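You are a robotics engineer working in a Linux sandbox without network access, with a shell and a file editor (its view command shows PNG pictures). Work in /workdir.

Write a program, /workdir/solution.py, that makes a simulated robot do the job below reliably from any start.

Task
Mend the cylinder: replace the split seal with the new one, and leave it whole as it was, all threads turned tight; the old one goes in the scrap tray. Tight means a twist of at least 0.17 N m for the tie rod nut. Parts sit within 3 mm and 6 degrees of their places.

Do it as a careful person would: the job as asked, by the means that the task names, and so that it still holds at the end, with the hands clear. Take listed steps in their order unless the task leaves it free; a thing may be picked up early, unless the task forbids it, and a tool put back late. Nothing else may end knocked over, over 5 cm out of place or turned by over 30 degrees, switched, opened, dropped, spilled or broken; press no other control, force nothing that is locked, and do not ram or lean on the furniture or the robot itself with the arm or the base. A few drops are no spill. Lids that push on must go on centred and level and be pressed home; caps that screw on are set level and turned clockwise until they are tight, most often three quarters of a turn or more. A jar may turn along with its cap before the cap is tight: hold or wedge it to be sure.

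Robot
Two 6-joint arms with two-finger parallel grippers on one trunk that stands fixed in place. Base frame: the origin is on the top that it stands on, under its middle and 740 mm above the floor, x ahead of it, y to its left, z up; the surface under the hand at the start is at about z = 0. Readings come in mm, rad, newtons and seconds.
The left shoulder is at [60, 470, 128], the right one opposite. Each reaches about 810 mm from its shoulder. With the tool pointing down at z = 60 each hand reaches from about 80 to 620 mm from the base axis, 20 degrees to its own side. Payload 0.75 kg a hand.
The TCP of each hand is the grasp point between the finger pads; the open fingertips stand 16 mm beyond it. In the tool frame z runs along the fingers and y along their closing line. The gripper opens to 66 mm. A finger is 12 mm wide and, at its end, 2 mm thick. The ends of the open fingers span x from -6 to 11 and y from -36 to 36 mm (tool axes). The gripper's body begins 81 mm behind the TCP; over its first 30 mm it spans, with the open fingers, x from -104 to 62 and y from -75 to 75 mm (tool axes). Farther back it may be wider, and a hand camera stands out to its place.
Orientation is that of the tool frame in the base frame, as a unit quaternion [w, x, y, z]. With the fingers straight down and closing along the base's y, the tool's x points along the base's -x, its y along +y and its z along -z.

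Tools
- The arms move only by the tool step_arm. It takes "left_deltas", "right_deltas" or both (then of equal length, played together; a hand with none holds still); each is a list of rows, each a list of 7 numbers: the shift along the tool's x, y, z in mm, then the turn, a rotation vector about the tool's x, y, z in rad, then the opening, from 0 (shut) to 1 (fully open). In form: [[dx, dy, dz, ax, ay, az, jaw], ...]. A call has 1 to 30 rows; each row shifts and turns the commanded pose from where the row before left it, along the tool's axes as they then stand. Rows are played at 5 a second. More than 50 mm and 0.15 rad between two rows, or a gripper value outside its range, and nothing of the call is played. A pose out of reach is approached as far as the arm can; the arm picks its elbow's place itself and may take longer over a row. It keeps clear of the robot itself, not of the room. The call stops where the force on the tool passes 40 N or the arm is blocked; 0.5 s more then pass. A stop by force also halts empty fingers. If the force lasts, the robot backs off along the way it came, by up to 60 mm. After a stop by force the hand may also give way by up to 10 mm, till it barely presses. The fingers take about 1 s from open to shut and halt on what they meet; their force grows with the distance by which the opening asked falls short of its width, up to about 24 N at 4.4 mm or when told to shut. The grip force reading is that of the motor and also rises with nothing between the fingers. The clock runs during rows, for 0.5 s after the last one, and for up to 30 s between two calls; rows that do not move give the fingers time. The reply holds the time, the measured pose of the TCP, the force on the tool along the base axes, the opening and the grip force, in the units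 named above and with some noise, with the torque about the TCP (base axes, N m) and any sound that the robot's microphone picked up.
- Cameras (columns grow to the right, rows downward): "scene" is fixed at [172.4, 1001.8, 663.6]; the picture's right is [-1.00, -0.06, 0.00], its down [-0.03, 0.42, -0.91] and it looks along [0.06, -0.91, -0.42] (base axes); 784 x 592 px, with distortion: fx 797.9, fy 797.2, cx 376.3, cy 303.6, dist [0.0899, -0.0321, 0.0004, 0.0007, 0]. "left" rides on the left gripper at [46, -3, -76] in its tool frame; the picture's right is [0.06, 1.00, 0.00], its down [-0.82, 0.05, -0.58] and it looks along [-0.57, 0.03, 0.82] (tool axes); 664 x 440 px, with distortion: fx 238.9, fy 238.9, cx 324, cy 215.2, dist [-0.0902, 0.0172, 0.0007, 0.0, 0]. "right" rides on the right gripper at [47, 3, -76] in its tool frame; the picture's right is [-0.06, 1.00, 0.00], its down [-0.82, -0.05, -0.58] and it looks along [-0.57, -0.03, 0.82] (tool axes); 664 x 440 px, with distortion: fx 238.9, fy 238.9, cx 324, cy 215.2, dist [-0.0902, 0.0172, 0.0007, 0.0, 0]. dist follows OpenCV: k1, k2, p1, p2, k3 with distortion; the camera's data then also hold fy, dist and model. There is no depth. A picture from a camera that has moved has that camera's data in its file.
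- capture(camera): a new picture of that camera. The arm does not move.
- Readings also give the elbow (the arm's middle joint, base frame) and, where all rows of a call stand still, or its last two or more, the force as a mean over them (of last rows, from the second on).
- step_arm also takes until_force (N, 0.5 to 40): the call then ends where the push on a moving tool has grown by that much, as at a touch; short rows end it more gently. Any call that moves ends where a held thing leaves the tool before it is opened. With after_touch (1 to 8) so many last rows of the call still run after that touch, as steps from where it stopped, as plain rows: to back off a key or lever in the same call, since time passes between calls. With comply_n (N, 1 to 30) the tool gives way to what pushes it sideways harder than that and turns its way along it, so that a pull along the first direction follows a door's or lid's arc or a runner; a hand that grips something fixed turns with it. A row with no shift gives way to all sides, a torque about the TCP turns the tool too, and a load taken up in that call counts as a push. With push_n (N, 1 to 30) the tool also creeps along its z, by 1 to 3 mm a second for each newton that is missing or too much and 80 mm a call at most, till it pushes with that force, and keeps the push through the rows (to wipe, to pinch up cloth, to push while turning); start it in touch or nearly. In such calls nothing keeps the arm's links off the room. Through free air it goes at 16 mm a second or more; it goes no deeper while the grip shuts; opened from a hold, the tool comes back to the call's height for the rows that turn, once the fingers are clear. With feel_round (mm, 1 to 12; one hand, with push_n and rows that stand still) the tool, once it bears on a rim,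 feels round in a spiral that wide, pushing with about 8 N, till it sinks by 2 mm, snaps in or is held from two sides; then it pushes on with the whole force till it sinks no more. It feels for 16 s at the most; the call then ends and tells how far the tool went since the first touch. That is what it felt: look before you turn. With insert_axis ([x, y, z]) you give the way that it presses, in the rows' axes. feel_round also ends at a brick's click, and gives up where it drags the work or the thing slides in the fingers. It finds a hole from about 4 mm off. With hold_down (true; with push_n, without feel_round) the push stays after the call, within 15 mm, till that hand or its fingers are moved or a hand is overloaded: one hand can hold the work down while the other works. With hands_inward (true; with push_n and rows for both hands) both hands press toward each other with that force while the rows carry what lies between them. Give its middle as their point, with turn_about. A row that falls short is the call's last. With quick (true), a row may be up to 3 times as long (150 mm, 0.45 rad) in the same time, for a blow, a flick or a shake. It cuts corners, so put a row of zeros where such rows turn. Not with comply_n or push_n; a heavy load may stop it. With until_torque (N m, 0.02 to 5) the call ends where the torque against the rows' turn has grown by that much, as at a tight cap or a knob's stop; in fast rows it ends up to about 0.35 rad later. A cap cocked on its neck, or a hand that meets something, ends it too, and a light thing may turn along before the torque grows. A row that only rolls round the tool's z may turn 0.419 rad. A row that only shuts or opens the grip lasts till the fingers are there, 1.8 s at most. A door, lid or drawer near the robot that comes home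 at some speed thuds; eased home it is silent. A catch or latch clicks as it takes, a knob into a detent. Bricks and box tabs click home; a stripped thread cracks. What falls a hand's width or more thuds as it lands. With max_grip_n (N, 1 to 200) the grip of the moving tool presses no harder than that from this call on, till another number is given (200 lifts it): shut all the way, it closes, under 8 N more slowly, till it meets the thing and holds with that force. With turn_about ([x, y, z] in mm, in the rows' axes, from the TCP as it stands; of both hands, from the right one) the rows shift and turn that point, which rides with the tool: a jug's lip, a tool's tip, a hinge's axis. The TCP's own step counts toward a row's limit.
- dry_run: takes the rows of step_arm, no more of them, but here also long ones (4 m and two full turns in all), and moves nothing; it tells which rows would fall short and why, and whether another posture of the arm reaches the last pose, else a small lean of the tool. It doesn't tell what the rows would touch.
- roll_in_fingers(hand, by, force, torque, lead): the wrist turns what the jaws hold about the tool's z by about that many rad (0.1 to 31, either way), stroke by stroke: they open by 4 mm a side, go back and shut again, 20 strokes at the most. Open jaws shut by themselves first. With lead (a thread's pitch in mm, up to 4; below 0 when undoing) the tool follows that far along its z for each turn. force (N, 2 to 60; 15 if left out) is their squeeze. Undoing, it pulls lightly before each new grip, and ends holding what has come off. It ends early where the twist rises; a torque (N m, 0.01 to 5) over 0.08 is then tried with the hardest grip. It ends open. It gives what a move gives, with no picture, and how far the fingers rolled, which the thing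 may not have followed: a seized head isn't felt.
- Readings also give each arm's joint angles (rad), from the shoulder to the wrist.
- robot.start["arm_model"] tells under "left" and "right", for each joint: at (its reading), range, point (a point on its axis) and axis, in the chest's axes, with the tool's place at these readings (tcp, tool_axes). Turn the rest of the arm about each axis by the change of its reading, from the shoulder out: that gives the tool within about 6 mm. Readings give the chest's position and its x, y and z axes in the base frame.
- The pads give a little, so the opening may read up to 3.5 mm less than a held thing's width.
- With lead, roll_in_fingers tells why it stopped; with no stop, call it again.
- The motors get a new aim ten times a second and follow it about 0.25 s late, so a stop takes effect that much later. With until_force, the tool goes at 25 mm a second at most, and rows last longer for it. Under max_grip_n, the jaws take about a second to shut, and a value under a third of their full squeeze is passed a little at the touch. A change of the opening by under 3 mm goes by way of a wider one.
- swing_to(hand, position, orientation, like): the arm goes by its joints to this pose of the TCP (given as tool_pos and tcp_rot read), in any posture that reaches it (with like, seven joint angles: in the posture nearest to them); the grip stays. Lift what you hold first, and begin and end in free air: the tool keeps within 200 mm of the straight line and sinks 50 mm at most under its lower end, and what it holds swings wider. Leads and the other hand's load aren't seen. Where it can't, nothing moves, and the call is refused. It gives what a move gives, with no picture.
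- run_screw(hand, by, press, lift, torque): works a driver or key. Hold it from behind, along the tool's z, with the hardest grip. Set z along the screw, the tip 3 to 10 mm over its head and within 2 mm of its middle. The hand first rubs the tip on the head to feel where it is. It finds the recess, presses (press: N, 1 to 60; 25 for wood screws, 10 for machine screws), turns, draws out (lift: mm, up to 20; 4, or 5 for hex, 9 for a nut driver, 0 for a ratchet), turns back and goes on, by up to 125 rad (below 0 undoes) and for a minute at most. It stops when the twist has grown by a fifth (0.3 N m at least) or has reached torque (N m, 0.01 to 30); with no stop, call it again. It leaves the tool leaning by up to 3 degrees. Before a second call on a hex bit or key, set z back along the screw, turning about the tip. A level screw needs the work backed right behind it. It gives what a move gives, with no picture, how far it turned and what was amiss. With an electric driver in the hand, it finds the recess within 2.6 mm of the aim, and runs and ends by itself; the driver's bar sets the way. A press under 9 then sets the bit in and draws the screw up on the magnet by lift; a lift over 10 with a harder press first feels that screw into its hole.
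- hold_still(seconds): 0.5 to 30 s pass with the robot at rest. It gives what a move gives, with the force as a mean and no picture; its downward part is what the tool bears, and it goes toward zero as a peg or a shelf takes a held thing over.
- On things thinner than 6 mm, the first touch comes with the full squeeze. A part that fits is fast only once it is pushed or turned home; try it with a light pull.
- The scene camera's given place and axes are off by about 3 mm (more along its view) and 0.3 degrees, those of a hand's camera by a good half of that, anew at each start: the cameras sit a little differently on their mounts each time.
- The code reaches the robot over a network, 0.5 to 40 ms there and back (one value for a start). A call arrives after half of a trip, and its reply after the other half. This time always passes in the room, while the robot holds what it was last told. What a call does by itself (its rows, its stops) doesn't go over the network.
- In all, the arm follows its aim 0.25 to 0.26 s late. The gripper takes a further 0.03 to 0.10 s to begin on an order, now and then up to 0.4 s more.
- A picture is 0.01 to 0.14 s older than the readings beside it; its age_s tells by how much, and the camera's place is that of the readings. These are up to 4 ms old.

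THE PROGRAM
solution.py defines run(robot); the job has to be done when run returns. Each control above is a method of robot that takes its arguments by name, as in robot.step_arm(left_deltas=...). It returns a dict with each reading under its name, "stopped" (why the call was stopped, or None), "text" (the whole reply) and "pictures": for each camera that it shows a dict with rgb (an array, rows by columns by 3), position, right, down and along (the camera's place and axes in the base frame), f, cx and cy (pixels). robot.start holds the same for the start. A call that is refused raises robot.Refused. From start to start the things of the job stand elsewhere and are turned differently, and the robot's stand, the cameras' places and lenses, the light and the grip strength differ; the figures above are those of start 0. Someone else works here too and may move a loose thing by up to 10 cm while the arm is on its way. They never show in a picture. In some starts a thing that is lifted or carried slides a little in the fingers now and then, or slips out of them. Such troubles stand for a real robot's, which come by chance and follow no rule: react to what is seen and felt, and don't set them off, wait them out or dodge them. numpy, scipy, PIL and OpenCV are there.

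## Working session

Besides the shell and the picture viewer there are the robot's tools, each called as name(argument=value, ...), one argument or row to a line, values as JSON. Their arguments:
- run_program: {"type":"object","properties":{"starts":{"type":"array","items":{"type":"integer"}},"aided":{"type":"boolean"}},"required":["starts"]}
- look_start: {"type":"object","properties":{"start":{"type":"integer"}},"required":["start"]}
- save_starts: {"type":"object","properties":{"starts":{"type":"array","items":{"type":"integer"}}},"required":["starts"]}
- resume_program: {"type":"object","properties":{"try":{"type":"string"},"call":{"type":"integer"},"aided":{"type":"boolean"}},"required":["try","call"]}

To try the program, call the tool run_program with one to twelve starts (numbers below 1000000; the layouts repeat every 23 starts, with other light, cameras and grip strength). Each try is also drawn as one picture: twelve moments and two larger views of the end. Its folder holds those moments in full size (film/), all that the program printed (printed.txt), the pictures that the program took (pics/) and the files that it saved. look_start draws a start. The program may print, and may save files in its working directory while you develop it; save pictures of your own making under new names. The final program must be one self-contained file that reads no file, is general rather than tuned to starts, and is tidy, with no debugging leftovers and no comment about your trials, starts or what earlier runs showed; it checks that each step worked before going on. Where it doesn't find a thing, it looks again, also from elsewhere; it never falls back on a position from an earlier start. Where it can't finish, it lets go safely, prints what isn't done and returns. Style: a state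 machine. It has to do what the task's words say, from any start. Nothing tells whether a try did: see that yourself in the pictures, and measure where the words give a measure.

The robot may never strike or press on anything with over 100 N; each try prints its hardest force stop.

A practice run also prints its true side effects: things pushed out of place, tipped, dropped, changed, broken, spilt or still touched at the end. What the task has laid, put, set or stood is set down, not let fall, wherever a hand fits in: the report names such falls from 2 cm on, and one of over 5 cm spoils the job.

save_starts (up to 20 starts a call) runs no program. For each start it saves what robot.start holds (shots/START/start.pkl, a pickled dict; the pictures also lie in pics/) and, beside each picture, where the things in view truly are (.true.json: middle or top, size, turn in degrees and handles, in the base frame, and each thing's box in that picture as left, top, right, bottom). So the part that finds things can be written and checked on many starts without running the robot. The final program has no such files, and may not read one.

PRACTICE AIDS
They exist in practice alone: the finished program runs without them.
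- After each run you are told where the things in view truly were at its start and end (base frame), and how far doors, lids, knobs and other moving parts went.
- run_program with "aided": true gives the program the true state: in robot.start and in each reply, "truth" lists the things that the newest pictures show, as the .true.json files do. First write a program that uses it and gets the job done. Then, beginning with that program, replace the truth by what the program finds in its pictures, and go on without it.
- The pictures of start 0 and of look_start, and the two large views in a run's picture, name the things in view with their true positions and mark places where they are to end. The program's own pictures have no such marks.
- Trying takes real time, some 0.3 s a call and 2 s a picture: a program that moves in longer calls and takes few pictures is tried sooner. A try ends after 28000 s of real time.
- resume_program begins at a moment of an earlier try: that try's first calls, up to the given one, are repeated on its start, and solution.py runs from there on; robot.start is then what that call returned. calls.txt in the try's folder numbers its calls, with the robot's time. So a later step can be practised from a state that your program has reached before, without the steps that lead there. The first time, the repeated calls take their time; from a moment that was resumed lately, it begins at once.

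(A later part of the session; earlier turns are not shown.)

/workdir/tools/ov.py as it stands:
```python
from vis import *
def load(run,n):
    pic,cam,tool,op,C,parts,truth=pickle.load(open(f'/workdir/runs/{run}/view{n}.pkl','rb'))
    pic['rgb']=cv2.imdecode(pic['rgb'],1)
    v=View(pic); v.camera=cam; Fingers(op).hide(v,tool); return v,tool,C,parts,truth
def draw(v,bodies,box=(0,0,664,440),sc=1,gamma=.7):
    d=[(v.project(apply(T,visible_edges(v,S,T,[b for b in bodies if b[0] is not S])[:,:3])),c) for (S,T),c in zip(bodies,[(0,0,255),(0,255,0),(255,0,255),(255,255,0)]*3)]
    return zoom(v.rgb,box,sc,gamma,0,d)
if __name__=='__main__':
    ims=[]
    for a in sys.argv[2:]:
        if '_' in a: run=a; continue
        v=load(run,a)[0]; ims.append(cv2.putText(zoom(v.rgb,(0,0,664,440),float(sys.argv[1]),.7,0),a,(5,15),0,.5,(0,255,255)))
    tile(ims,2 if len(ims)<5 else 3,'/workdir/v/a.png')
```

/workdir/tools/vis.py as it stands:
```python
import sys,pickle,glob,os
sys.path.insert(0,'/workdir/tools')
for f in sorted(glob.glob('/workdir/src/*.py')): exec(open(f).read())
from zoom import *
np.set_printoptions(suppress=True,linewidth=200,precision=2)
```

```bash
cd /workdir; cat src/h_plan.py
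```

```text
# --------------------------------------------------------------------------------------
# Choosing arms, grips and places
# --------------------------------------------------------------------------------------

HEADINGS = np.radians(np.arange(-180, 180, 15))
SCRAP_TILT = 0.6


@dataclass
class Grip:
    cost: float
    arm: Arm
    heading: float
    tilt: float
    opening: float


def cheapest(grips):
    return min((grip for grip in grips if grip and grip.cost < np.inf), key=lambda grip: grip.cost, default=None)


def strain(arm, *goals):
    """How awkward the worst of these poses is for an arm; infinite if one is out of reach."""
    worst = 0.0
    for goal in goals:
        try:
            _, _, elbow, roll, pitch, twist = arm.posture(goal)
        except OutOfReach:
            return np.inf
        worst = max(worst, 4 * max(0, 1.1 - elbow) + 2 * max(0, elbow - 2.4) + 0.5 * abs(roll)
                    + 4 * max(0, 0.7 - pitch) + 0.2 * abs(twist) + 3 * max(0, abs(twist) - 2.4))
    return worst


def crowding(room, tool, opening, body=ROOMY_BODY):
    """How near the hand comes to other things; infinite if it would meet one."""
    gap = room.clearance(apply(tool, hand_points(opening, body)))
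    return np.inf if gap < 4 else 0.15 * max(0, 24 - gap)


def wide_opening(part):
    return min(FULL_OPENING, part.kind.width + 15)


class Planner:
    def __init__(self, cell):
        self.cell = cell
        self.reserved = np.empty((0, 3))    # points that the hand will need when the seals are changed

    def at_cylinder(self, part, arm):
        """The best grip of this arm for taking a part off the cylinder or putting it on."""
        kind, room = part.kind, self.cell.surroundings()
        headings = [arm.bearing(part.home)]
        if kind.slant is not None:
            headings = wrapped(yaw_of(self.cell.cylinder) + kind.slant + np.arange(4) * np.pi / 2)
        grips = []
        for heading in headings:
            tool = part.grip(part.home, heading)
            top = raised(tool, max(kind.hover + 4, OVER_ROD - tool[2, 3]))
            cost = crowding(room, tool, kind.opening) + strain(arm, tool, top)
            grips.append(Grip(cost, arm, heading, kind.tilt, kind.opening))
        return cheapest(grips)

    def on_bench(self, part, place, arm, room, tilt, extra=lambda heading: 0.0, headings=HEADINGS, cramped=False):
        """The best grip of this arm on a part that rests at a place; extra is a further cost of each heading.

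        In a cramped place the hand may come closer to things, and its fingers may open less."""
        grips, best = [], None
        for heading in headings:
            aside, tool = abs(wrapped(heading - arm.bearing(place))), part.grip(place, heading, tilt)
            bias = 2 * sum(abs(wrapped(heading - miss)) < 0.4 for miss in part.misses) - 0.5 * (heading == part.heading)
            ways = [(0, wide_opening(part), ROOMY_BODY)]
            if cramped:
                narrow = part.kind.opening + part.kind.height * abs(askew(place, heading))
                ways += [(3, wide_opening(part), CLOSE_BODY), (4, narrow, CLOSE_BODY)]
            for risk, opening, body in ways if aside < 2.7 else ():
                cost = risk + crowding(room, tool, opening, body) + 0.1 * aside + bias
                if cost < np.inf:
                    grips.append(Grip(cost, arm, heading, tilt, opening))
                    break
        for grip in sorted(grips, key=lambda grip: grip.cost):
            if grip.cost < (best.cost if best else np.inf):
                tool = part.grip(place, grip.heading, tilt)
                grip.cost += strain(arm, tool, raised(tool, 70))
                grip.cost += extra(grip.heading) if grip.cost < np.inf else 0
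                best = cheapest([best, grip])
        return best

    def at_tray(self, seal, arm):
        tray = self.cell.tray
        return self.on_bench(seal, raised(tray, 14), arm, self.cell.room(tray), SCRAP_TILT)

    def delivery(self, part, arm):
        """The best grip of this arm for bringing a part to where it belongs."""
        return self.at_tray(part, arm) if part.kind is OLD_SEAL_KIND else self.at_cylinder(part, arm)

    def removal(self, part):
        """The grip for taking a part off; for the old seal, by an arm that also reaches the tray if one does."""
        grips = [self.at_cylinder(part, arm) for arm in self.cell.arms]
        for grip in filter(None, grips) if part.kind is OLD_SEAL_KIND else ():
            onward = self.at_tray(part, grip.arm)
            grip.cost += onward.cost if onward else 10
        grip = cheapest(grips)
        if not grip:
            raise Trouble(f"neither hand can get at the {part.name}")
        return grip

    def fitting(self, part):
        """The heading with which the part goes on the cylinder as it is now held, or None."""
        arm = self.cell.arm
        grip = self.at_cylinder(part, arm)
        if not grip:
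            return None
        tool = part.carried_to(part.home, None if part.kind is HEAD_KIND else grip.heading)
        lean = np.pi - lean_of(tool)
        if abs(lean - grip.tilt) > 0.12 or strain(arm, tool, raised(tool, part.kind.hover)) == np.inf:
            return None
        return yaw_of(tool)

    def direct(self, part, place):
        """The grip on a part on the bench with which it can go straight to where it belongs, if there is one."""
        room, grips = self.cell.room_round(part, place), []
        headings = (*HEADINGS, *([] if part.heading is None else [part.heading]))
        for arm in self.cell.arms:
            goal = self.delivery(part, arm)

            def onward(heading):
                """The head must go back turned as it was, and the barrel does so if that comes easily."""
                as_it_was = heading + yaw_of(part.home) - yaw_of(place)
                if part.kind is not HEAD_KIND:
                    return goal.cost + 2 * (part.kind is BARREL_KIND and abs(wrapped(as_it_was - goal.heading)) > 0.08)
                tool = part.grip(part.home, as_it_was)
                return strain(arm, tool, raised(tool, part.kind.hover))
            if goal:
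                grips.append(self.on_bench(part, place, arm, room, goal.tilt, onward, headings))
        return cheapest(grips)

    def righting(self, part, place):
        """The grip on a fallen part from which leaning the hand the other way turns it a quarter toward upright."""
        room, top = self.cell.room_round(part, place), azimuth(place)
        ways = ((LEAN_BACK, [top]), (LEAN_ON, [top + np.pi])) if lying(place) else ((LEAN_ON, HEADINGS),)
        return cheapest(self.on_bench(part, place, arm, room, tilt, headings=headings)
                        for arm in self.cell.arms for tilt, headings in ways)

    def fetching(self, part, place):
        return self.righting(part, place) if fallen(place) else self.direct(part, place)

    def shifting(self, part):
        """Any grip on a part, to move it to where there is more room; the hand leans only if it has to."""
        room, place = self.cell.room_round(part, part.pose), part.pose
        headings = HEADINGS + (azimuth(place) if lying(place) else 0)
        headings = [heading for heading in headings if abs(askew(place, heading)) < 0.6]
        if lying(place) and part.kind.height > FULL_OPENING:
            headings = [azimuth(place), azimuth(place) + np.pi]
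        return cheapest(self.on_bench(part, place, arm, room, tilt, headings=headings, cramped=True,
                                      extra=lambda heading: 2 * abs(tilt) + 6 * abs(askew(place, heading)))
                        for arm in self.cell.arms for tilt in np.linspace(LEAN_BACK, LEAN_ON, 9))

    def reserve(self, old_seal, new_seal):
        """Keeps room free for the leaning hand that changes the seals."""
        removal = self.removal(old_seal)
        wanted = [(old_seal.home, removal), (self.cell.tray, self.at_tray(old_seal, removal.arm)),
                  (new_seal.pose, self.direct(new_seal, new_seal.pose))]
        self.reserved = np.vstack([apply(old_seal.grip(place, grip.heading, grip.tilt), hand_points(FULL_OPENING))
                                   for place, grip in wanted if grip])

    def free_spots(self, part, room):
        """Spots with room for a part, the handiest first: for the working arm, and for the one that fetches it."""
        radius = np.linalg.norm(part.kind.corners, axis=1).max()
        spots = np.mgrid[60:560:15, -560:561:15, 0:1].reshape(3, -1).T.astype(float)
        space = room.clearance(spots[:, None]) - radius
        low = self.reserved[self.reserved[:, 2] < part.kind.height + 25]
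        if len(low):
            space = np.minimum(space, np.linalg.norm(spots[:, None, :2] - low[::3, :2], axis=2).min(1) - radius)
        merit = np.minimum(space, 50) - 0.06 * np.linalg.norm(spots - self.cell.cylinder[:3, 3], axis=1)
        for arm in [self.cell.arm] if self.delivery(part, self.cell.arm) else self.cell.arms:
            reach = np.linalg.norm(spots[:, :2] - arm.chain.points[0][:2], axis=1)
            merit -= 0.3 * np.maximum(0, abs(reach - 360) - 90)
        merit[space < 12] = -np.inf
        chosen = []
        while len(chosen) < 40 and merit.max() > -np.inf:
            chosen.append(spots[merit.argmax()])
            merit[np.linalg.norm(spots - chosen[-1], axis=1) < 25] = -np.inf
        return chosen

    def parking(self, part):
        """A spot for the held part, if possible one from which it is easily fetched again, and the hand's heading."""
        arm, room = self.cell.arm, self.cell.room()
        spots = self.free_spots(part, room)
        for to_set, to_fetch in ((1.5, 4), (3, 8), (8, None)):
            for spot in spots:
                for heading in arm.bearing(pose(spot)) + np.array([0, 0.5, -0.5, 1, -1, 1.5, -1.5]):
                    tool = part.lowered_on(spot, heading)
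                    if crowding(room, tool, wide_opening(part)) + strain(arm, tool, raised(tool, 60)) > to_set:
                        continue
                    place = part.at_rest(tool @ part.in_hand)
                    grip = to_fetch and self.fetching(part, place)
                    handy = not to_fetch or grip and grip.cost < to_fetch
                    if handy and self.cell.route(arm.angles, raised(tool, 25)):
                        return spot, heading
                    if not lying(place):
                        break
        raise Trouble(f"there is no room to set the {part.name} down")

    def viewpoint(self, place):
        """An arm and a pose from which its camera looks down on a place, or None."""
        room, arms = self.cell.room(), [self.cell.arm] if self.cell.held else self.cell.arms
        for height in (270, 230, 190):
            for arm in sorted(arms, key=lambda a: np.linalg.norm(a.chain.points[0] - place[:3, 3])):
                for back in (60, 0, 120):
                    tool = pose([*place[:2, 3], height], hand_axes(arm.bearing(place))) @ pose(X * back)
                    if crowding(room, tool, FULL_OPENING) + strain(arm, tool) < 1.8:
                        return arm, tool
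        return None
```

```bash
cd /workdir; sed -n 1,420p src/i_job.py
```

```text
# --------------------------------------------------------------------------------------
# The job, as a state machine
# --------------------------------------------------------------------------------------


class State(Enum):
    SURVEY = auto()     # find the cylinder, the new seal, the tray and the free room
    CHOOSE = auto()     # pick the part whose turn it is
    UNSCREW = auto()    # turn a nut off its thread
    GRIP = auto()       # take hold of a part on the cylinder
    LIFT = auto()       # lift the held part clear, and see where it is to go
    PUT_BACK = auto()   # lower it again, because the piston rod has come with it
    PARK = auto()       # set it down on the bench
    SCRAP = auto()      # lay it in the scrap tray
    FETCH = auto()      # pick a part up from the bench
    FIT = auto()        # put it on the cylinder
    SCREW = auto()      # run a nut down to its seat
    TAKE_BACK = auto()  # take off a nut that finds no thread, because it is upside down
    TIGHTEN = auto()    # turn a nut tight
    SEARCH = auto()     # look for a part that is not where it was
    RECOVER = auto()    # get the hand free after a step that failed
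    GIVE_UP = auto()
    FINISH = auto()
    DONE = auto()


class Job:
    SWING = 2.85                # how far the wrist turns each way in a stroke
    TIGHT, ENOUGH = 0.215, 0.3  # twists as read, with the wrist's friction: the least to accept, and the most to give
    ROUNDS = 3                  # each nut that is tightened eases the others, so all are gone over crosswise this often
    TUG = 15.0                  # a pull that is more than the friction of the arm
    PATIENCE, STEPS = 12, 400   # the most failures with one part, and the most steps in all

    def __init__(self, robot):
        self.cell = Cell(robot)
        self.planner = Planner(self.cell)
        self.part, self.surveyed, self.failures = None, False, []
        self.distrust_grip, self.vain_searches = False, 0

    def run(self):
        state = State.SURVEY
        for _ in range(self.STEPS):
            state = self.step(state)
            if state is State.DONE:
                return
        self.step(State.GIVE_UP)
        self.step(State.FINISH)

    def step(self, state):
        """Does the work of one state and gives the next."""
        try:
            return getattr(self, state.name.lower())()
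        except (Trouble, self.cell.robot.Refused) as trouble:
            onward = self.setback(trouble, State.RECOVER)
            return {State.GIVE_UP: State.FINISH, State.FINISH: State.DONE}.get(state, onward)

    def setback(self, what, state):
        """Notes a failure. Gives the state with which to go on, unless the part has failed too often."""
        print(f"Setback: {what}.")
        self.failures.append(self.part)
        return State.GIVE_UP if self.is_hopeless(self.part) else state

    def is_hopeless(self, part):
        return self.failures.count(part) >= self.PATIENCE

    # Finding things

    def survey(self):
        cell = self.cell
        for arm in cell.arms:
            cell.hover(arm, 400, 300)
            if not arm.calibrate(View(cell.robot.start["pictures"][arm.side])) and not arm.calibrate(arm.look()):
                raise Trouble(f"the {arm.side} camera does not show its fingers")
        views = [View(reply["pictures"]["scene"]) for reply in (cell.robot.start, cell.robot.capture(camera="scene"))]
        views = [view for view in views if cell.see_cylinder(view)][-1:]
        if not views and not any([cell.see_cylinder(arm.look()) for arm in cell.tour()]):
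            raise Trouble("the cylinder is not found")
        self.list_parts()
        views += [cell.sight(35) for _ in cell.tour()]
        further = self.views_around(cell.cylinder)
        while not self.see_supplies(views):
            cell.map_bench(views)
            views.append(next(further, None))
            if views[-1] is None:
                raise Trouble(f"the {'scrap tray' if cell.tray is None else 'new seal'} is not found")
        cell.map_bench(views)
        self.planner.reserve(self.old_seal, self.new_seal)
        self.surveyed = True
        return State.CHOOSE

    def see_supplies(self, views):
        """Looks for the new seal and the scrap tray, as far as they are not known. Tells whether both now are."""
        cell = self.cell
        seal = self.new_seal.where is Where.ON_BENCH or cell.see_standing(views, self.new_seal, 450)
        tray = cell.tray is not None or cell.see_tray(views, cell.cylinder, 500)
        return seal and tray

    def list_parts(self):
        cylinder = self.cell.cylinder
        self.nuts = [Part(f"{rank} nut", NUT_KIND, cylinder, TIE_RODS[corner])
                     for rank, corner in (("first", 0), ("second", 2), ("third", 1), ("fourth", 3))]
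        self.head, self.barrel = Part("head", HEAD_KIND, cylinder), Part("barrel", BARREL_KIND, cylinder)
        self.old_seal = Part("split seal", OLD_SEAL_KIND, cylinder)
        self.new_seal = Part("new seal", NEW_SEAL_KIND, cylinder)
        self.new_seal.where = Where.LOST
        self.cell.parts = [*self.nuts, self.head, self.barrel, self.old_seal, self.new_seal]

    @property
    def spread(self):
        """How much wider than the first one a search goes."""
        return 1 + 0.25 * (self.vain_searches % 4)

    def views_around(self, place):
        """Views down on the bench, from over a place and from ever farther round it; others after each failure."""
        for offset in (np.zeros(2), *circle(130, 4), *circle(280, 8)):
            found = self.planner.viewpoint(pose(self.spread * rot(Z * self.vain_searches) @ [*offset, 0]) @ place)
            if found:
                arm, tool = found
                self.cell.use(arm)
                self.cell.travel(tool)
                yield self.cell.sight(20)
        self.vain_searches += 1

    def search(self):
        cell, part = self.cell, self.part
        rises = (0, part.kind.rest, *part.kind.gates)
        for view in self.views_around(part.pose):
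            if apart(part.pose, part.home) < 120 and cell.see_mounted(view, part, rises):
                return State.CHOOSE
            if part is self.old_seal and cell.see_in_tray(view, part):
                part.where = Where.SCRAPPED
                return State.CHOOSE
            if cell.see_standing([view], part, 450 * self.spread):
                return State.CHOOSE
        raise Trouble(f"the {part.name} is not found")

    # The order of the work

    def pending(self):
        """The parts that still need work, in the order of the work, each with the state that begins it."""
        work = [(part, State.SEARCH) for part in self.cell.parts if part.where is Where.LOST]
        if self.old_seal.where is Where.MOUNTED:
            work += [(nut, State.FETCH) for nut in self.nuts if self.is_in_the_way(nut)]
            work += [(part, State.UNSCREW if part.kind is NUT_KIND else State.GRIP)
                     for part in (*self.nuts, self.head, self.barrel, self.old_seal) if part.where is Where.MOUNTED]
        for part in (self.old_seal, self.new_seal, self.barrel, self.head, *self.nuts):
            if part.where in (Where.ON_BENCH, Where.HELD):
                work.append((part, State.FETCH if part.where is Where.ON_BENCH else State.LIFT))
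            elif part.where is Where.MOUNTED and part.rise > 0:
                work.append((part, State.SCREW if part.kind is NUT_KIND else State.GRIP))
        return work + [(nut, State.TIGHTEN) for nut in sorted(self.nuts, key=lambda nut: -nut.rounds) if nut.rounds]

    def is_in_the_way(self, nut):
        """Whether a nut has fallen on the cylinder or into the tray, and is still worth clearing away first."""
        return (nut.where is Where.ON_BENCH and self.cell.ground(nut.middle) > 0
                and self.failures.count(nut) < self.PATIENCE / 2)

    def choose(self):
        for part, state in self.pending():
            if not self.is_hopeless(part):
                self.part = part
                return state
        return State.FINISH

    # Working at the cylinder

    def way_in(self, part, heading):
        """The tool's poses over the cylinder, and just clear of a part on it; a leaning hand comes from behind."""
        grip = part.grip(part.pose, heading)
        back = rot(Z * heading) @ X * (35 if part.kind.tilt > 0.5 else 0)
        return pose(Z * (OVER_ROD - grip[2, 3]) - back) @ grip, raised(grip, part.clear)

    def reach_in(self, part):
        """Brings the open fingers round a part on the cylinder, unless they are there."""
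        cell, arm = self.cell, self.cell.arm
        heading = yaw_of(arm.tool)
        if np.linalg.norm(difference(part.grip(part.pose, heading), arm.tool)[:3]) > 8:
            grip = self.planner.removal(part)
            arm, heading = grip.arm, grip.heading
            cell.use(arm)
            arm.set_jaw(part.kind.opening)
            high, near = self.way_in(part, heading)
            cell.travel(high)
            cell.sight(20, needed=True)
            for share in (0.5, 1) if high[2, 3] - near[2, 3] > 60 else (1,):
                arm.move(between(high, near, share), 10)
                view = cell.sight(needed=True)
            if part.rise > 0:
                self.measure(view, part)
            arm.settle(near, part.kind.pad, (0.9, 0.9, 6))
            self.descend(part.grip(part.pose, heading), part)
        arm.settle(part.grip(part.pose, heading), part.kind.pad)

    def descend(self, grip, part):
        """Lowers the open fingers round a part, and makes sure that they have not landed on something."""
        arm = self.cell.arm
        arm.move(grip, 5, touching=True)
        if arm.tool[2, 3] > grip[2, 3] + 10:
            raise Trouble(f"the fingers do not go down round the {part.name}")

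    def measure(self, view, part):
        """Takes from a view how far a part stands over its seat."""
        rises = (0, THREAD / 2, THREAD) if part.kind is NUT_KIND else (part.rise,)
        if not self.cell.see_mounted(view, part, rises):
            part.note_fall()
            raise Trouble(f"the {part.name} is not seen on the cylinder")

    def draw_back(self, part):
        """Takes the open fingers off a part on the cylinder. Gives the view from just over it."""
        arm = self.cell.arm
        high, near = self.way_in(part, yaw_of(arm.tool))
        arm.move(near, 6, touching=True)
        view = self.cell.sight()
        arm.move(high, 12)
        return view

    def regrip(self, nut, twist):
        """Turns the open fingers round a nut until the wrist has a twist, and shuts them on it."""
        arm = self.cell.arm
        arm.relax(nut.grip(nut.pose, yaw_of(arm.tool)))
        arm.roll(twist - arm.twist)
        arm.set_jaw(0)
        self.check_grip(nut)

    def turn(self, nut, angle, **options):
        """Turns the gripped nut, clockwise for a positive angle. Tells how far it has gone along its thread."""
        turned = self.cell.arm.roll(angle, **options)
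        self.check_grip(nut)
        return turned * PITCH / (2 * np.pi)

    def check_grip(self, nut):
        if not self.cell.holds(nut):
            nut.note_fall()
            raise Trouble(f"the fingers are {self.cell.arm.opening:.0f} mm apart, not on the {nut.name}")

    def unscrew(self):
        cell, nut = self.cell, self.part
        self.reach_in(nut)
        arm, rise = cell.arm, nut.rise
        for _ in range(12):
            self.regrip(nut, self.SWING)
            rise += self.turn(nut, -2 * self.SWING)
            nut.pose = raised(nut.home, min(rise, THREAD))
            if rise > THREAD + 0.4:
                break
            arm.set_jaw(nut.kind.opening)
        cell.take(nut)
        start = arm.tool
        arm.move(raised(start, 11), 4, touching=True)
        if arm.force[2] < -self.TUG and arm.tool[2, 3] < start[2, 3] + 7:
            arm.move(start, 4, touching=True)
            cell.let_go(Where.MOUNTED, raised(nut.home, THREAD / 2), nut.kind.opening)
            raise Trouble(f"the {nut.name} is still on its thread")
        return State.LIFT

    def grip(self):
        cell, part = self.cell, self.part
        self.reach_in(part)
        cell.sight()
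        cell.arm.settle(part.grip(part.pose, yaw_of(cell.arm.tool)), part.kind.pad, (0.8, 0.8, 1.5))
        cell.take(part)
        return State.LIFT

    def lift(self):
        cell, part, arm = self.cell, self.part, self.cell.arm
        if cell.load_is_over_seat:
            heading = yaw_of(arm.tool)
            for rise in (*sorted(part.kind.gates)[:-1], part.kind.hover):
                if rise > cell.load_rise + 8:
                    arm.move(part.carried_to(raised(part.home, rise), heading), 5, touching=True)
                    view = cell.sight()
                    if part is self.old_seal and rise == part.kind.gates[1] and cell.rod_follows(view):
                        return self.setback("the piston rod has come up with the seal", State.PUT_BACK)
        else:
            cell.rise(max(0, cell.ground(cell.load) + 40 - cell.load[2, 3]), 8)
            cell.sight()
        if self.distrust_grip:
            return State.PARK
        if part is self.old_seal:
            return State.SCRAP if self.planner.at_tray(part, arm) else State.PARK
        if self.old_seal.where is Where.MOUNTED or self.planner.fitting(part) is None:
            return State.PARK
        return State.FIT

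    def put_back(self):
        cell, part, arm = self.cell, self.part, self.cell.arm
        arm.move(raised(part.taken_at, 20), 5, touching=True)
        cell.sight()
        arm.settle(raised(part.taken_at, 20), part.kind.pad, (0.5, 0.5, 3))
        arm.move(raised(part.taken_at, -5), 3, touching=True)
        if arm.tool[2, 3] > part.taken_at[2, 3] + 5:
            return self.setback("the piston rod does not go back to its seat", State.PUT_BACK)
        cell.let_go(Where.MOUNTED, part.home, part.kind.opening)
        self.draw_back(part)
        return State.CHOOSE

    def fit(self):
        cell, part, arm, kind = self.cell, self.part, self.cell.arm, self.part.kind
        heading = self.planner.fitting(part)

        def goal(rise):
            return part.carried_to(raised(part.home, rise), None if kind is HEAD_KIND else heading)

        def passes(gate, press):
            """Lines the part up over a narrow place and lowers it through; after the last one, to its seat."""
            arm.move(goal(gate + 6), 6, touching=gate != kind.gates[0])
            cell.sight(needed=True)
            arm.settle(goal(gate + 6), part.in_hand[:3, 3], (0.6, 0.6, 3))
            if gate - 12 > kind.rest:
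                arm.move(goal(gate - 12), 4, touching=True)
                if cell.load_rise > gate - 4 or gate != kind.gates[-1]:
                    return cell.load_rise < gate - 4
            arm.move(goal(kind.rest - press), 3, touching=True)
            cell.sight()
            return cell.load_rise < kind.rest + 3 and (kind is not NUT_KIND or apart(cell.load, part.home) < 2)
        cell.travel(goal(kind.hover + 4))
        cell.sight(20, needed=True)
        if self.planner.fitting(part) is None:
            return self.setback(f"the {part.name} has swung in the fingers", State.PARK)
        for gate in kind.gates:
            if not any(passes(gate, press) for press in (4.5, 7, 9)):
                raise Trouble(f"the {part.name} sticks {cell.load_rise:.0f} mm over its seat")
        cell.let_go(Where.MOUNTED, raised(part.home, kind.rest), kind.opening)
        if kind is not NUT_KIND:
            self.measure(self.draw_back(part), part)
            if part.rise > 0:
                return self.setback(f"the {part.name} stands {part.rise:.0f} mm over its seat", State.CHOOSE)
        return State.CHOOSE

    def screw(self):
        """Runs a nut down. The first one is eased off again, because it tips the head as long as it bears alone."""
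        cell, nut = self.cell, self.part
        self.reach_in(nut)
        arm, before = cell.arm, nut.rise
        for other in self.nuts:
            other.rounds = self.ROUNDS
        for _ in range(9):
            self.regrip(nut, -self.SWING)
            sunk = self.turn(nut, 2 * self.SWING, until_torque=0.17)
            seated = bool(arm.stopped)
            nut.pose = raised(nut.home, max(0.1, nut.rise - sunk))
            arm.set_jaw(nut.kind.opening)
            if seated:
                break
        if sum(other.where is Where.MOUNTED for other in self.nuts) == 1:
            self.regrip(nut, np.pi / 2)
            self.turn(nut, -np.pi)
            arm.set_jaw(nut.kind.opening)
        self.measure(self.draw_back(nut), nut)
        if nut.rise > 0:
            return self.setback(f"the {nut.name} has stopped {nut.rise:.0f} mm over its seat",
                                State.SCREW if nut.rise < before - 1.5 else State.UNSCREW)
        if before == 0 and not seated:
            return self.setback(f"the {nut.name} turns freely on its seat", State.TAKE_BACK)
        return State.CHOOSE

    def take_back(self):
        onward = self.grip()
        self.part.in_hand = self.part.in_hand @ UPSIDE_DOWN
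        return onward

    def tighten(self):
        """Turns a nut in small steps until the twist is enough or has stopped growing, or the pads skid off it."""
        cell, nut = self.cell, self.part
        self.reach_in(nut)
        arm, twists = cell.arm, []
        self.regrip(nut, -1.5)
        while arm.twist < self.SWING - 0.15 and sum(twist > 0.16 for twist in twists) < 8:
            self.turn(nut, 0.1, pause=3)
            twists.append(arm.moment @ -arm.tool[:3, 2])
            if sum(twists[-2:]) / 2 > self.ENOUGH or arm.opening < nut.kind.width - 1.6:
                break
        arm.set_jaw(nut.kind.opening)
        self.draw_back(nut)
        if sum(sorted(twists)[-2:]) / 2 < self.TIGHT:
            return self.setback(f"the twist on the {nut.name} has only reached {max(twists):.2f} N m",
                                State.TIGHTEN if max(twists) > 0.16 else State.SCREW)
        nut.rounds -= 1
        return State.CHOOSE

    # Working at the bench

    def park(self):
        cell, part, arm = self.cell, self.part, self.cell.arm
        spot, heading = self.planner.parking(part)
        cell.travel(part.lowered_on(spot + Z * 25, heading))
        cell.sight()
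        arm.move(part.lowered_on(spot - Z * 5, heading), 5, touching=True)
        hull = apply(cell.load, part.hull)
        if hull[:, 2].min() > 7:
            cell.fixtures.add(hull)
            raise Trouble(f"the {part.name} does not come down on the bench")
        cell.let_go(Where.ON_BENCH, part.at_rest(cell.load), wide_opening(part))
        self.distrust_grip = False
        cell.rise(part.clear + 25)
        if not cell.see_standing([cell.sight()], part, 60):
            part.where = Where.LOST
        return State.CHOOSE

    def scrap(self):
        cell, seal, arm = self.cell, self.part, self.cell.arm
        grip = self.planner.at_tray(seal, arm)

        def goal(height):
            return seal.lowered_on(cell.tray[:3, 3] + Z * (TRAY_FLOOR + height), grip.heading, grip.tilt)
        cell.travel(goal(40))
        if not cell.tray_is_there(cell.sight()):
            if not any(cell.see_tray([view], cell.tray, 200) for view in self.views_around(cell.tray)):
                raise Trouble("the scrap tray is not found")
            return self.setback("the scrap tray has been moved", State.LIFT)
        arm.move(goal(1), 5, touching=True)
        cell.let_go(Where.SCRAPPED, cell.load, FULL_OPENING)
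        cell.rise(45)
        if not cell.see_in_tray(cell.sight(), seal):
            seal.where = Where.LOST
        return State.CHOOSE

    def fetch(self):
        cell, part = self.cell, self.part
        grip = len(part.misses) < 2 and self.planner.fetching(part, part.pose) or self.planner.shifting(part)
```

```bash
cd /workdir; sed -n 421,900p src/i_job.py
```

```text
        if not grip:
            part.where = Where.LOST
            raise Trouble(f"neither hand can get at the {part.name}")
        arm, planned, pad = grip.arm, part.pose, part.hold(part.pose)[1]

        def goal(height):
            turned = wrapped(azimuth(part.pose) - azimuth(planned)) if lying(planned) else 0
            return raised(part.grip(part.pose, grip.heading + turned, grip.tilt), height)
        cell.use(arm)
        arm.set_jaw(grip.opening)
        for approach, height in ((cell.travel, part.clear + 35), (lambda tool: arm.move(tool, 8), part.clear)):
            approach(goal(height))
            if not cell.see_standing([cell.sight()], part, 130):
                part.where = Where.LOST
            if part.where is Where.LOST or apart(part.pose, planned) > 12 or part.pose[:3, 2] @ planned[:3, 2] < 0.95:
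                return self.setback(f"the {part.name} is not as it was last seen", State.CHOOSE)
        arm.settle(goal(part.clear), pad, (0.9, 0.9, 6))
        part.misses.append(grip.heading)
        self.descend(goal(0), part)
        arm.settle(goal(0), pad, (0.7, 0.7, 2))
        cell.take(part)
        part.misses.clear()
        return State.LIFT

    # Ending

    def recover(self):
        cell, part, arm = self.cell, self.part, self.cell.arm
        if not self.surveyed:
            return State.SURVEY
        arm.relax()
        self.distrust_grip = bool(cell.held) and cell.holds(part)
        if self.distrust_grip:
            return State.LIFT
        if cell.held:
            cell.lose()
        arm.set_jaw(max(arm.jaw, part.kind.opening))
        height = OVER_ROD if apart(arm.tool, cell.cylinder) < 50 else 70
        arm.move(raised(arm.tool, max(0, height - arm.tool[2, 3])), 8, touching=True)
        return State.CHOOSE

    def give_up(self):
        """Frees the hand. The rest of the job goes on if it does not hang on this part."""
        cell, part = self.cell, self.part
        if cell.held and cell.holds(part) and not (cell.load_is_over_seat and cell.load_rise < part.kind.gates[0]):
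            self.park()
        elif cell.held:
            cell.lose()
        elif part:
            cell.arm.set_jaw(max(cell.arm.jaw, part.kind.opening))
        return State.CHOOSE if part and self.can_do_without(part) else State.FINISH

    def can_do_without(self, part):
        if part.kind is NUT_KIND:
            return part.where is not Where.MOUNTED or self.old_seal.where is not Where.MOUNTED
        return part is self.old_seal and apart(part.pose, part.home) > 60

    def finish(self):
        if not self.surveyed:
            print("Not done: the cylinder has not been touched.")
            return State.DONE
        work = dict(reversed(self.pending()))
        if work:
            print("Not done: " + ", ".join(f"{part.name} ({state.name.lower()})" for part, state in work.items()))
        else:
            print("The cylinder has its new seal and is whole and tight; the split seal is in the scrap tray.")
        for arm in self.cell.arms:
            self.cell.withdraw(arm)
        return State.DONE


def run(robot):
    Job(robot).run()
```

```bash
cd /workdir; sed -n 178,215p src/g_cell.py; cat tools/replay.py; cat tools/edit.py; cat tools/mocks.sh; grep -n -i "setback\|DROP" runs/037_start186/log.txt | head -60
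```

```text
    def surroundings(self, without=None):
        """The room without the cylinder, within which the hand works by fixed, narrow ways."""
        room = self.room(without)
        room.clear(apply(self.cylinder, column(box(62, 62), 0)))
        return room

    def room_round(self, part, place):
        """The room for a hand that grips a part at a place: without the part and without what it rests on."""
        ground = self.ground(place)
        room = self.surroundings(part) if ground == HEAD_TOP else self.room(part)
        room.heights[room.heights <= ground + 3] = 0
        hulls = []
        if ground == HEAD_TOP:
            hulls = [apply(self.cylinder, hull) for hull in HULLS_OVER_HEAD]
            hulls += [apply(nut.pose, nut.hull) for nut in self.parts if nut is not part and nut.kind is NUT_KIND]
        elif ground == TRAY_FLOOR:
            room.clear(apply(self.tray, TRAY_HOLLOW))
            hulls = [apply(seal.pose, seal.hull) for seal in self.parts if seal.where is Where.SCRAPPED]
        for hull in hulls:
            room.add(hull)
        return room

    def map_bench(self, views):
        """Maps all that stands on the bench and has no part in the job."""
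        known = [MAST_HULLS[0], apply(self.cylinder, FIXED_HULLS[0])]
        known += [apply(part.pose, part.hull) for part in self.parts if part.where is Where.ON_BENCH]
        known += [] if self.tray is None else [apply(self.tray, TRAY_HULL)]
        self.fixtures.carve(views, known)
        for hull in (*MAST_HULLS, *(apply(self.cylinder, hull) for hull in FIXED_HULLS)):
            self.fixtures.add(hull)

    def in_tray(self, T):
        return self.tray is not None and (abs(apply(inv(self.tray), T[:3, 3])[:2]) < [55, 45]).all()

    def ground(self, T):
        """The height of the level ground under a place: the head, the base plate, the tray or the bench."""
        x, y, z = abs(apply(inv(self.cylinder), T[:3, 3]))
"""Replays saved views through the present see_mounted / see_standing. Args: run state_call view [view...]"""
import sys,glob,pickle,gzip,time,re,os
from ov import *
cv2.setNumThreads(1)
class Rb:
    class Refused(Exception): pass
import vis
class U(pickle.Unpickler):
    def persistent_load(s,k): return Rb if k=='robot' else eval(k)
    def find_class(s,m,n): return globals()[n] if n in ('Job','Cell','Planner','Part','Arm','Chain','PoseError','Room') else super().find_class(m,n)
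def undump(name): return U(gzip.open(name,'rb')).load()
FITS=[]
_F=Fit.__init__
def _i(s,*a,**k): _F(s,*a,**k); FITS.append(s)
Fit.__init__=_i
def states(run):
    st=None
    for l in open(f'/workdir/runs/{run}/log.txt'):
        if l.startswith('=='): w=l.split(); st=(w[1],int(w[w.index('call')+1]))
        m=re.match(r'  sight (\d+)',l)
        if m and st: yield st,int(m.group(1))
def truth_of(part,truth,near):
    nm='tie rod nut' if part.kind is NUT_KIND else part.name
    L=sorted([t for t in truth if nm in t['name'] and 'centre' in t],key=lambda t:np.linalg.norm(np.array(t['centre'][:2])-near[:2]))
    return L[0] if L else None
def one(run,n,what):
    (name,n0)=dict((b,a) for a,b in states(run))[n]
    job,_=undump(f'/workdir/runs/{run}/state{n0}.pkl'); c=job.cell; p=job.part; v,tool,C,parts,truth=load(run,n); FITS.clear(); t=time.process_time()
    if what=='m': ok=c.see_mounted(v,p,(0,p.kind.rest,*p.kind.gates) if name=='SEARCH' else (p.rise,))
    else: ok=c.see_standing([v],p,450 if name=='SEARCH' else 130)
    mid=p.middle[:3,3]+getattr(c,'shift',0); tr=truth_of(p,truth,mid)
    print(run,n,name,p.name,ok,mid.round(),'lean %.0f az %.0f'%(np.degrees(lean_of(p.pose)),np.degrees(azimuth(p.pose))),'truth',tr and (tr['centre'],tr['tilt'],tr['yaw']),'best',sorted([round(f.support,2) for f in FITS if f.count>15])[-3:],len(FITS),'%.1fs'%(time.process_time()-t),flush=True)
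    return v,p,c
if __name__=='__main__':
    for a in sys.argv[1:]:
        if '_' in a: run=a
        elif a in 'ms': what=a
        else: one(run,int(a),what)
def sub(path,old,new):
    s=open(path).read(); assert s.count(old)==1,(path,old[:70],s.count(old)); open(path,'w').write(s.replace(old,new))
def between(path,a,b,new):
    s=open(path).read(); assert s.count(a)==1,(path,a,s.count(a)); i=s.index(a); j=s.index(b,i) if b else len(s); open(path,'w').write(s[:i]+new+s[j:])
g='/workdir/src/g_cell.py'; h='/workdir/src/h_plan.py'; j='/workdir/src/i_job.py'; d='/workdir/src/d_arm.py'
#!/bin/bash
cd /workdir/tools; printf '%s\n' "$@" | xargs -P2 -n1 python3 mock.py 2>&1 | cut -c1-${W:-380}
83:#### DROP 178 third nut off from [-92.   9. 181.] truth [([168.0, -85.0], [0.0, 22.0], -57.0, 0)] cyl [ 243. -100.]
84:   PRINT Setback: dropped.
113:#### DROP 239 fourth nut off from [-184.  -51.  206.] truth [([123.0, -191.0], [0.0, 22.0], -81.0, 0)] cyl [ 243. -100.]
114:   PRINT Setback: dropped.
145:   PRINT Setback: the fourth nut is not found.
176:   PRINT Setback: the fourth nut is not found.
203:   PRINT Setback: the fourth nut is not found.
233:   PRINT Setback: the fourth nut is not found.
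261:#### DROP 352 head off from [ 137. -142.  234.] truth [([347.0, -119.0], [0.0, 77.0], 153.0, 90)] cyl [ 243. -100.]
262:   PRINT Setback: dropped.
302:   PRINT Setback: the head is not found.
336:   PRINT Setback: the head is not found.
373:   PRINT Setback: the head is not found.
399:   PRINT Setback: stopped in row 25 (right hand): the force on the tool passed its limit at 40 N (the readings are from after the stop); the commanded pose is now the measured one.
425:   PRINT Setback: stopped in row 25 (right hand): the force on the tool passed its limit at 43 N (the readings are from after the stop); the commanded pose is now the measured one.
451:   PRINT Setback: stopped in row 25 (right hand): the force on the tool passed its limit at 42 N (the readings are from after the stop); the commanded pose is now the measured one.
477:   PRINT Setback: stopped in row 25 (right hand): the force on the tool passed its limit at 40 N (the readings are from after the stop); the commanded pose is now the measured one.
503:   PRINT Setback: stopped in row 25 (right hand): the force on the tool passed its limit at 44 N (the readings are from after the stop); the commanded pose is now the measured one.
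529:   PRINT Setback: stopped in row 25 (right hand): the force on the tool passed its limit at 40 N (the readings are from after the stop); the commanded pose is now the measured one.
555:   PRINT Setback: stopped in row 25 (right hand): the force on the tool passed its limit at 43 N (the readings are from after the stop); the commanded pose is now the measured one.
581:   PRINT Setback: stopped in row 25 (right hand): the force on the tool passed its limit at 40 N (the readings are from after the stop); the commanded pose is now the measured one.
```

```bash
cd /workdir; sed -n 80,146p runs/037_start186/log.txt | cut -c1-260; sed -n 233,250p runs/037_start186/log.txt | cut -c1-260; cd tools; python3 replay.py 037_start186 s 246 248 250
```

```text
  sight 174 r 58 58 52 56 57 59 56 57 34 56 0.75/352 fix [ 0.1  0.3 -0.4 -0.1 -0.1  0.2] at [214.5 -72.  191.3] load [214.3 -72.3 164.3  -0.    0.6] slid [-0.4 -0.1  0.1  0.  -0.1 -0. ] [([215.0, -72.0], [165.0, 187.0], 22.0, 0)]
== PARK third nut call 174 t 309.1 cpu 17
   ! 175 ['heard: thud']
#### DROP 178 third nut off from [-92.   9. 181.] truth [([168.0, -85.0], [0.0, 22.0], -57.0, 0)] cyl [ 243. -100.]
   PRINT Setback: dropped.
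   FAILED -> RECOVER
== RECOVER third nut call 178 t 317.2 cpu 19
  move 183 z 208.1 miss [-0. -0. -0.  0. -0. -0.] F [1.2 5.5 2.1]
== SEARCH third nut call 183 t 321.5 cpu 19
  travel r 183 184 [ 137.2 -150.3  270. ] heading 76 q [1.35, -0.09, 1.54, -0.06, 1.7, 0.05] miss [-0.4 -1.5  0.2]
  sight 185 r 0.78/316 fix [-0.1  0.2 -0.1  0.1  0.1  0. ] at [ 136.7 -151.6  270.2]
  mounted third nut 0.00/1 0.00/0 0.00/0 False rise -110.0 [ 0.  0.  0. -0. -0. -0.] [([271.0, -128.0], [132.0, 154.0], -90.0, 0)] [([243.0, -100.0], [22.0, 174.0], -90.0, 0)]
  standing third nut True 81 81 83 60 56 62 72 44 44 60 75 87 79 44 46 61 46 61 79 50 58 46 57 62 81 71 42 0 0 0 0 0 0 0 0 0 0 0 0 0 0 0 0 0 0 0 0 0 0 0 0 0 0 0 10 10 5 8 4 8 14 12 0 4 8 9 9 9 5 13 18 13 17 12 8 9 18 13 0 5 0.10/20 [169.7 -83.5  22.    0.  180
== UNSCREW fourth nut call 185 t 325.5 cpu 20
  travel r 186 187 [ 270.9 -128.1  205. ] heading 58 q [1.04, 0.16, 1.44, -0.06, 1.55, 0.06] miss [2.7 0.8 0.6]
  sight 188 r 0.81/360 fix [ 0.1 -0.2 -0.1  0.2  0.1  0. ] at [ 273.7 -127.5  205.5]
  sight 190 r 0.80/382 fix [-0.1 -0.   0.1  0.1  0.  -0. ] at [ 269.1 -128.7  176.4]
  settle True 1 [-0.4  0.5 -0.1  0.1 -0.1 -0.1]
  move 192 z 159.0 miss [-2.  -1.2 -0.7  0.2  0.3  0.2] F [1.1 2.7 6.5]
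  settle True 3 [-0.1  0.4  1.  -0.2  0.1  0. ]
  roll 199 -5.70 5.68 M -0.03 w 21.0 g 27.1 [ 270.7 -132.8  159.8]
  roll 204 -5.70 5.69 M -0.02 w 21.3 g 27.0 [ 269.9 -133.4  161. ]
  roll 209 -5.70 5.69 M -0.02 w 20.9 g 27.2 [ 269.5 -133.8  162.4]
  roll 214 -5.70 5.69 M -0.05 w 21.2 g 27.0 [ 268.9 -134.5  163.7]
  roll 219 -5.70 5.69 M -0.02 w 21.1 g 26.9 [ 269.6 -134.   164.8]
  roll 224 -5.70 5.68 M -0.03 w 21.0 g 27.1 [ 269.4 -134.2  166.4]
  roll 229 -5.70 5.69 M 0.00 w 21.2 g 27.1 [ 269.1 -134.2  167.4]
  take 231 21.2 26.8 [ 0.6 -0.  11.5]
  move 232 z 178.5 miss [-0.1 -0.3 -1.4 -0.2  0.2  0. ] F [-0.1  0.  -7.6]
== LIFT fourth nut call 232 t 403.3 cpu 21
  move 233 z 194.5 miss [-0.  -0.8  0.3 -0.2  0.  -0.1] F [-2.1  0.5 -7.4]
  sight 234 r 60 60 56 51 60 59 48 58 35 51 0.79/385 fix [ 0.2 -0.2 -0.   0.1  0.2 -0. ] at [ 270.6 -129.7  194.8] load [ 270.7 -129.3  166.8   -0.4    1.3] slid [-0.3 -0.1 -0.5  0.1 -1.1  0. ] [([271.0, -129.0], [167.0, 189.0], 10.0, 1)]
== PARK fourth nut call 234 t 404.8 cpu 21
#### DROP 239 fourth nut off from [-184.  -51.  206.] truth [([123.0, -191.0], [0.0, 22.0], -81.0, 0)] cyl [ 243. -100.]
   PRINT Setback: dropped.
   FAILED -> RECOVER
== RECOVER fourth nut call 239 t 417.7 cpu 22
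  move 244 z 234.0 miss [-0.  0.  0. -0. -0.  0.] F [ 0.   1.7 -0.8]
== SEARCH fourth nut call 244 t 422.0 cpu 22
  travel r 244 245 [  59.5 -211.6  270. ] heading 90 q [1.6, -0.32, 1.76, -0.07, 1.71, 0.05] miss [ 0.1 -2.   1.5]
  sight 246 r 0.87/194 fix [-0.3  0.2  0.2  0.  -0.   0.1] at [  59.3 -213.4  271.7]
  standing fourth nut False 60 60 67 57 64 36 58 73 18 57 92 29 71 71 50 67 78 44 56 78 40 50 85 60 73 60 42 5 5 13 25 20 18 17 14 14 17 21 18 14 9 23 33 27 25 17 17 17 18 23 5 26 0 24 11 11 14 22 25 36 24 14 4 29 17 23 14 14 0 27 23 12 13 38 4 14 9 37 21 26 0
  travel r 246 247 [ 166.4 -207.1  270. ] heading 68 q [1.2, -0.23, 1.68, -0.06, 1.69, 0.06] miss [ 0.6  1.5 -0.7]
  sight 248 r 0.71/357 fix [-0.1  0.4  0.3 -0.   0.  -0. ] at [ 166.8 -205.2  269.5]
  standing fourth nut False 5 5 5 18 4 9 27 9 9 12 9 10 0 5 5 13 18 13 17 14 21 9 23 10 11 5 16 5 5 5 5 4 12 5 5 14 22 4 9 5 0 9 27 14 12 21 22 12 9 23 9 11 0 0.11/19 [  59.1 -151.6   22.   167.5  180. ] [([123.0, -191.0], [0.0, 22.0], -81.0, 0)] None
  travel r 248 249 [  59.7 -141.6  270. ] heading 90 q [1.59, -0.09, 1.54, -0.07, 1.7, 0.04] miss [-0.3 -0.9 -1.6]
  sight 250 r 0.74/413 fix [ 0.1  0.1  0.1  0.   0.  -0.1] at [  59.5 -142.4  268.5]
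  standing fourth nut False 30 30 19 28 8 22 17 13 32 19 4 25 30 8 24 33 17 25 20 23 13 17 42 42 30 20 0.22/23 [  59.1 -151.6   22.   167.5  180. ] [([123.0, -191.0], [0.0, 22.0], -81.0, 0)] None
  travel r 250 251 [  59.8 -341.6  270. ] heading 91 q [1.61, -0.76, 2.05, -0.06, 1.85, 0.05] miss [-3.2 -4.2  0.6]
  sight 252 r 0.00/0 fix [0. 0. 0. 0. 0. 0.] at [  56.6 -345.7  270.6]
  standing fourth nut False  [  59.1 -151.6   22.   167.5  180. ] [([123.0, -191.0], [0.0, 22.0], -81.0, 0)] None
  travel r 252 253 [ 299.2 -196.4  270. ] heading 48 q [0.88, 0.06, 1.38, -0.07, 1.73, 0.06] miss [ 2.8  2.4 -3.5]
  sight 254 r 0.81/372 fix [-0.   0.5 -0.2  0.1  0.1 -0. ] at [ 302.  -193.5  266.2]
  standing fourth nut False 5 5 0 5 4 13 14 14 19 9 26 9 10 0 5 0 5 14 4 22 13 13 13 5 0 11 0.17/18 [  59.1 -151.6   22.   167.5  180. ] [([123.0, -191.0], [0.0, 22.0], -81.0, 0)] None
  travel r 254 255 [ 251.2 -394.1  300. ] heading 90 q [0.4, -0.48, 1.79, -0.06, 1.83, -1.14] miss [-3.2 -2.4 -1.4]
  travel l 255 256 [232.2 101.  270. ] heading -65 q [1.17, 0.2, 1.2, -0.05, 1.74, -0.05] miss [-0.5 -0.8 -4.2]
  sight 257 l 0.84/403 fix [-0.2 -0.3  0.  -0.1 -0.1 -0. ] at [231.5  99.9 265.8]
  standing fourth nut False 37 37 27 50 27 18 29 25 25 48 30 39 27 12 33 5 5 63 38 33 36 25 17 25 21 18 0.14/22 [  59.1 -151.6   22.   167.5  180. ] [([123.0, -191.0], [0.0, 22.0], -81.0, 0)] None
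  travel l 257 258 [ 59.5 188.4 270. ] heading -90 q [1.62, -0.23, 1.69, -0.05, 1.67, -0.03] miss [-2.  -1.2 -1.7]
  sight 259 l 0.78/262 fix [ 0.3  0.6 -0.1  0.1  0.   0. ] at [ 57.7 187.8 268.2]
  standing fourth nut False 95 100 100 76 64 68 90 95 67 68 64 68 89 100 68 86 68 76 69 62 81 75 75 57 67 81 0.62/21 [  59.1 -151.6   22.   167.5  180. ] [([123.0, -191.0], [0.0, 22.0], -81.0, 0)] None
  travel l 259 260 [251.2 405.9 300. ] heading -90 q [0.36, -0.5, 1.8, -0.04, 1.82, -1.29] miss [ 0.5 -0.8  2.5]
  travel r 260 261 [ 205.3 -379.9  270. ] heading 30 q [0.59, -0.61, 1.97, -0.07, 1.78, 0.08] miss [-1.1  0.3  0.7]
  sight 262 r 1.00/44 fix [-0.1 -0.  -0.  -0.   0.1  0. ] at [ 204.1 -379.6  270.6]
  standing fourth nut False 50 50 50 22 19 47 26 11 26 15 28 21 5 28 21 24 38 38 17 31 35 33 33 38 27 16 0.40/15 [  59.1 -151.6   22.   167.5  180. ] [([123.0, -191.0], [0.0, 22.0], -81.0, 0)] None
   PRINT Setback: the fourth nut is not found.
   FAILED -> RECOVER
   PRINT Setback: the fourth nut is not found.
   FAILED -> RECOVER
== RECOVER fourth nut call 322 t 571.3 cpu 49
  move 325 z 271.2 miss [ 0.  -0.   0.1  0.  -0.1 -0. ] F [ 0.5  2.1 -1.8]
== SEARCH fourth nut call 325 t 574.2 cpu 49
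  travel l 325 326 [251.2 405.9 300. ] heading -90 q [0.37, -0.49, 1.8, -0.04, 1.82, -1.28] miss [ 1.  -1.9 -0.7]
  travel r 326 327 [  59.5 -211.6  270. ] heading 90 q [1.61, -0.31, 1.77, -0.08, 1.7, 0.06] miss [-2.9 -0.2 -5.4]
  sight 328 r 0.90/184 fix [-0.1 -0.1  0.1 -0.  -0.  -0. ] at [  56.5 -211.8  264.7]
  standing fourth nut True 58 58 62 53 57 35 50 62 29 53 94 22 44 62 59 47 77 60 45 36 55 85 71 46 62 38 47 26 26 22 36 12 30 4 14 13 38 21 18 23 14 23 19 27 32 28 8 16 14 26 26 47 21 19 16 16 17 9 21 9 9 22 0 22 17 27 9 23 0 18 14 4 13 29 0 9 9 32 42 21 0.19/
== GRIP head call 328 t 579.2 cpu 50
  travel r 329 330 [243.4 -99.2 205. ] heading 63 q [1.13, 0.04, 1.63, -0.06, 1.24, 0.05] miss [ 1.3  1.1 -1.8]
  sight 331 r 0.77/317 fix [ 0.2 -0.3 -0.4  0.  -0.1 -0.2] at [245.  -98.4 202.8]
  sight 333 r 0.73/344 fix [ 0.  -0.1  0.1  0.   0.   0. ] at [244.4 -99.6 173.1]
  settle True 1 [-0.1 -0.3 -1.7 -0.1 -0.   0.1]
  move 335 z 152.6 miss [ 1.2 -0.6 -1.1 -0.1  0.1 -0.4] F [1.2 1.8 6.7]
  settle True 2 [-0.6  0.2 -2.3 -0.2  0.   0.2]
  sight 338 r 0.74/374 fix [0.2 0.  0.1 0.  0.  0. ] at [243.1 -98.9 150.3]
  settle True 2 [-0.4 -0.3 -0.9 -0.2 -0.2 -0.1]
037_start186 246 SEARCH fourth nut False [  59. -152.   11.] lean 180 az 167 truth ([123.0, -191.0, 11.0], 0, -81.0) best [0.36, 0.37, 0.38] 81 1.5s
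037_start186 248 SEARCH fourth nut False [  59. -152.   11.] lean 180 az 167 truth ([123.0, -191.0, 11.0], 0, -81.0) best [0.23, 0.27, 0.27] 54 1.0s
037_start186 250 SEARCH fourth nut False [  59. -152.   11.] lean 180 az 167 truth ([123.0, -191.0, 11.0], 0, -81.0) best [0.33, 0.42, 0.42] 27 0.6s
```

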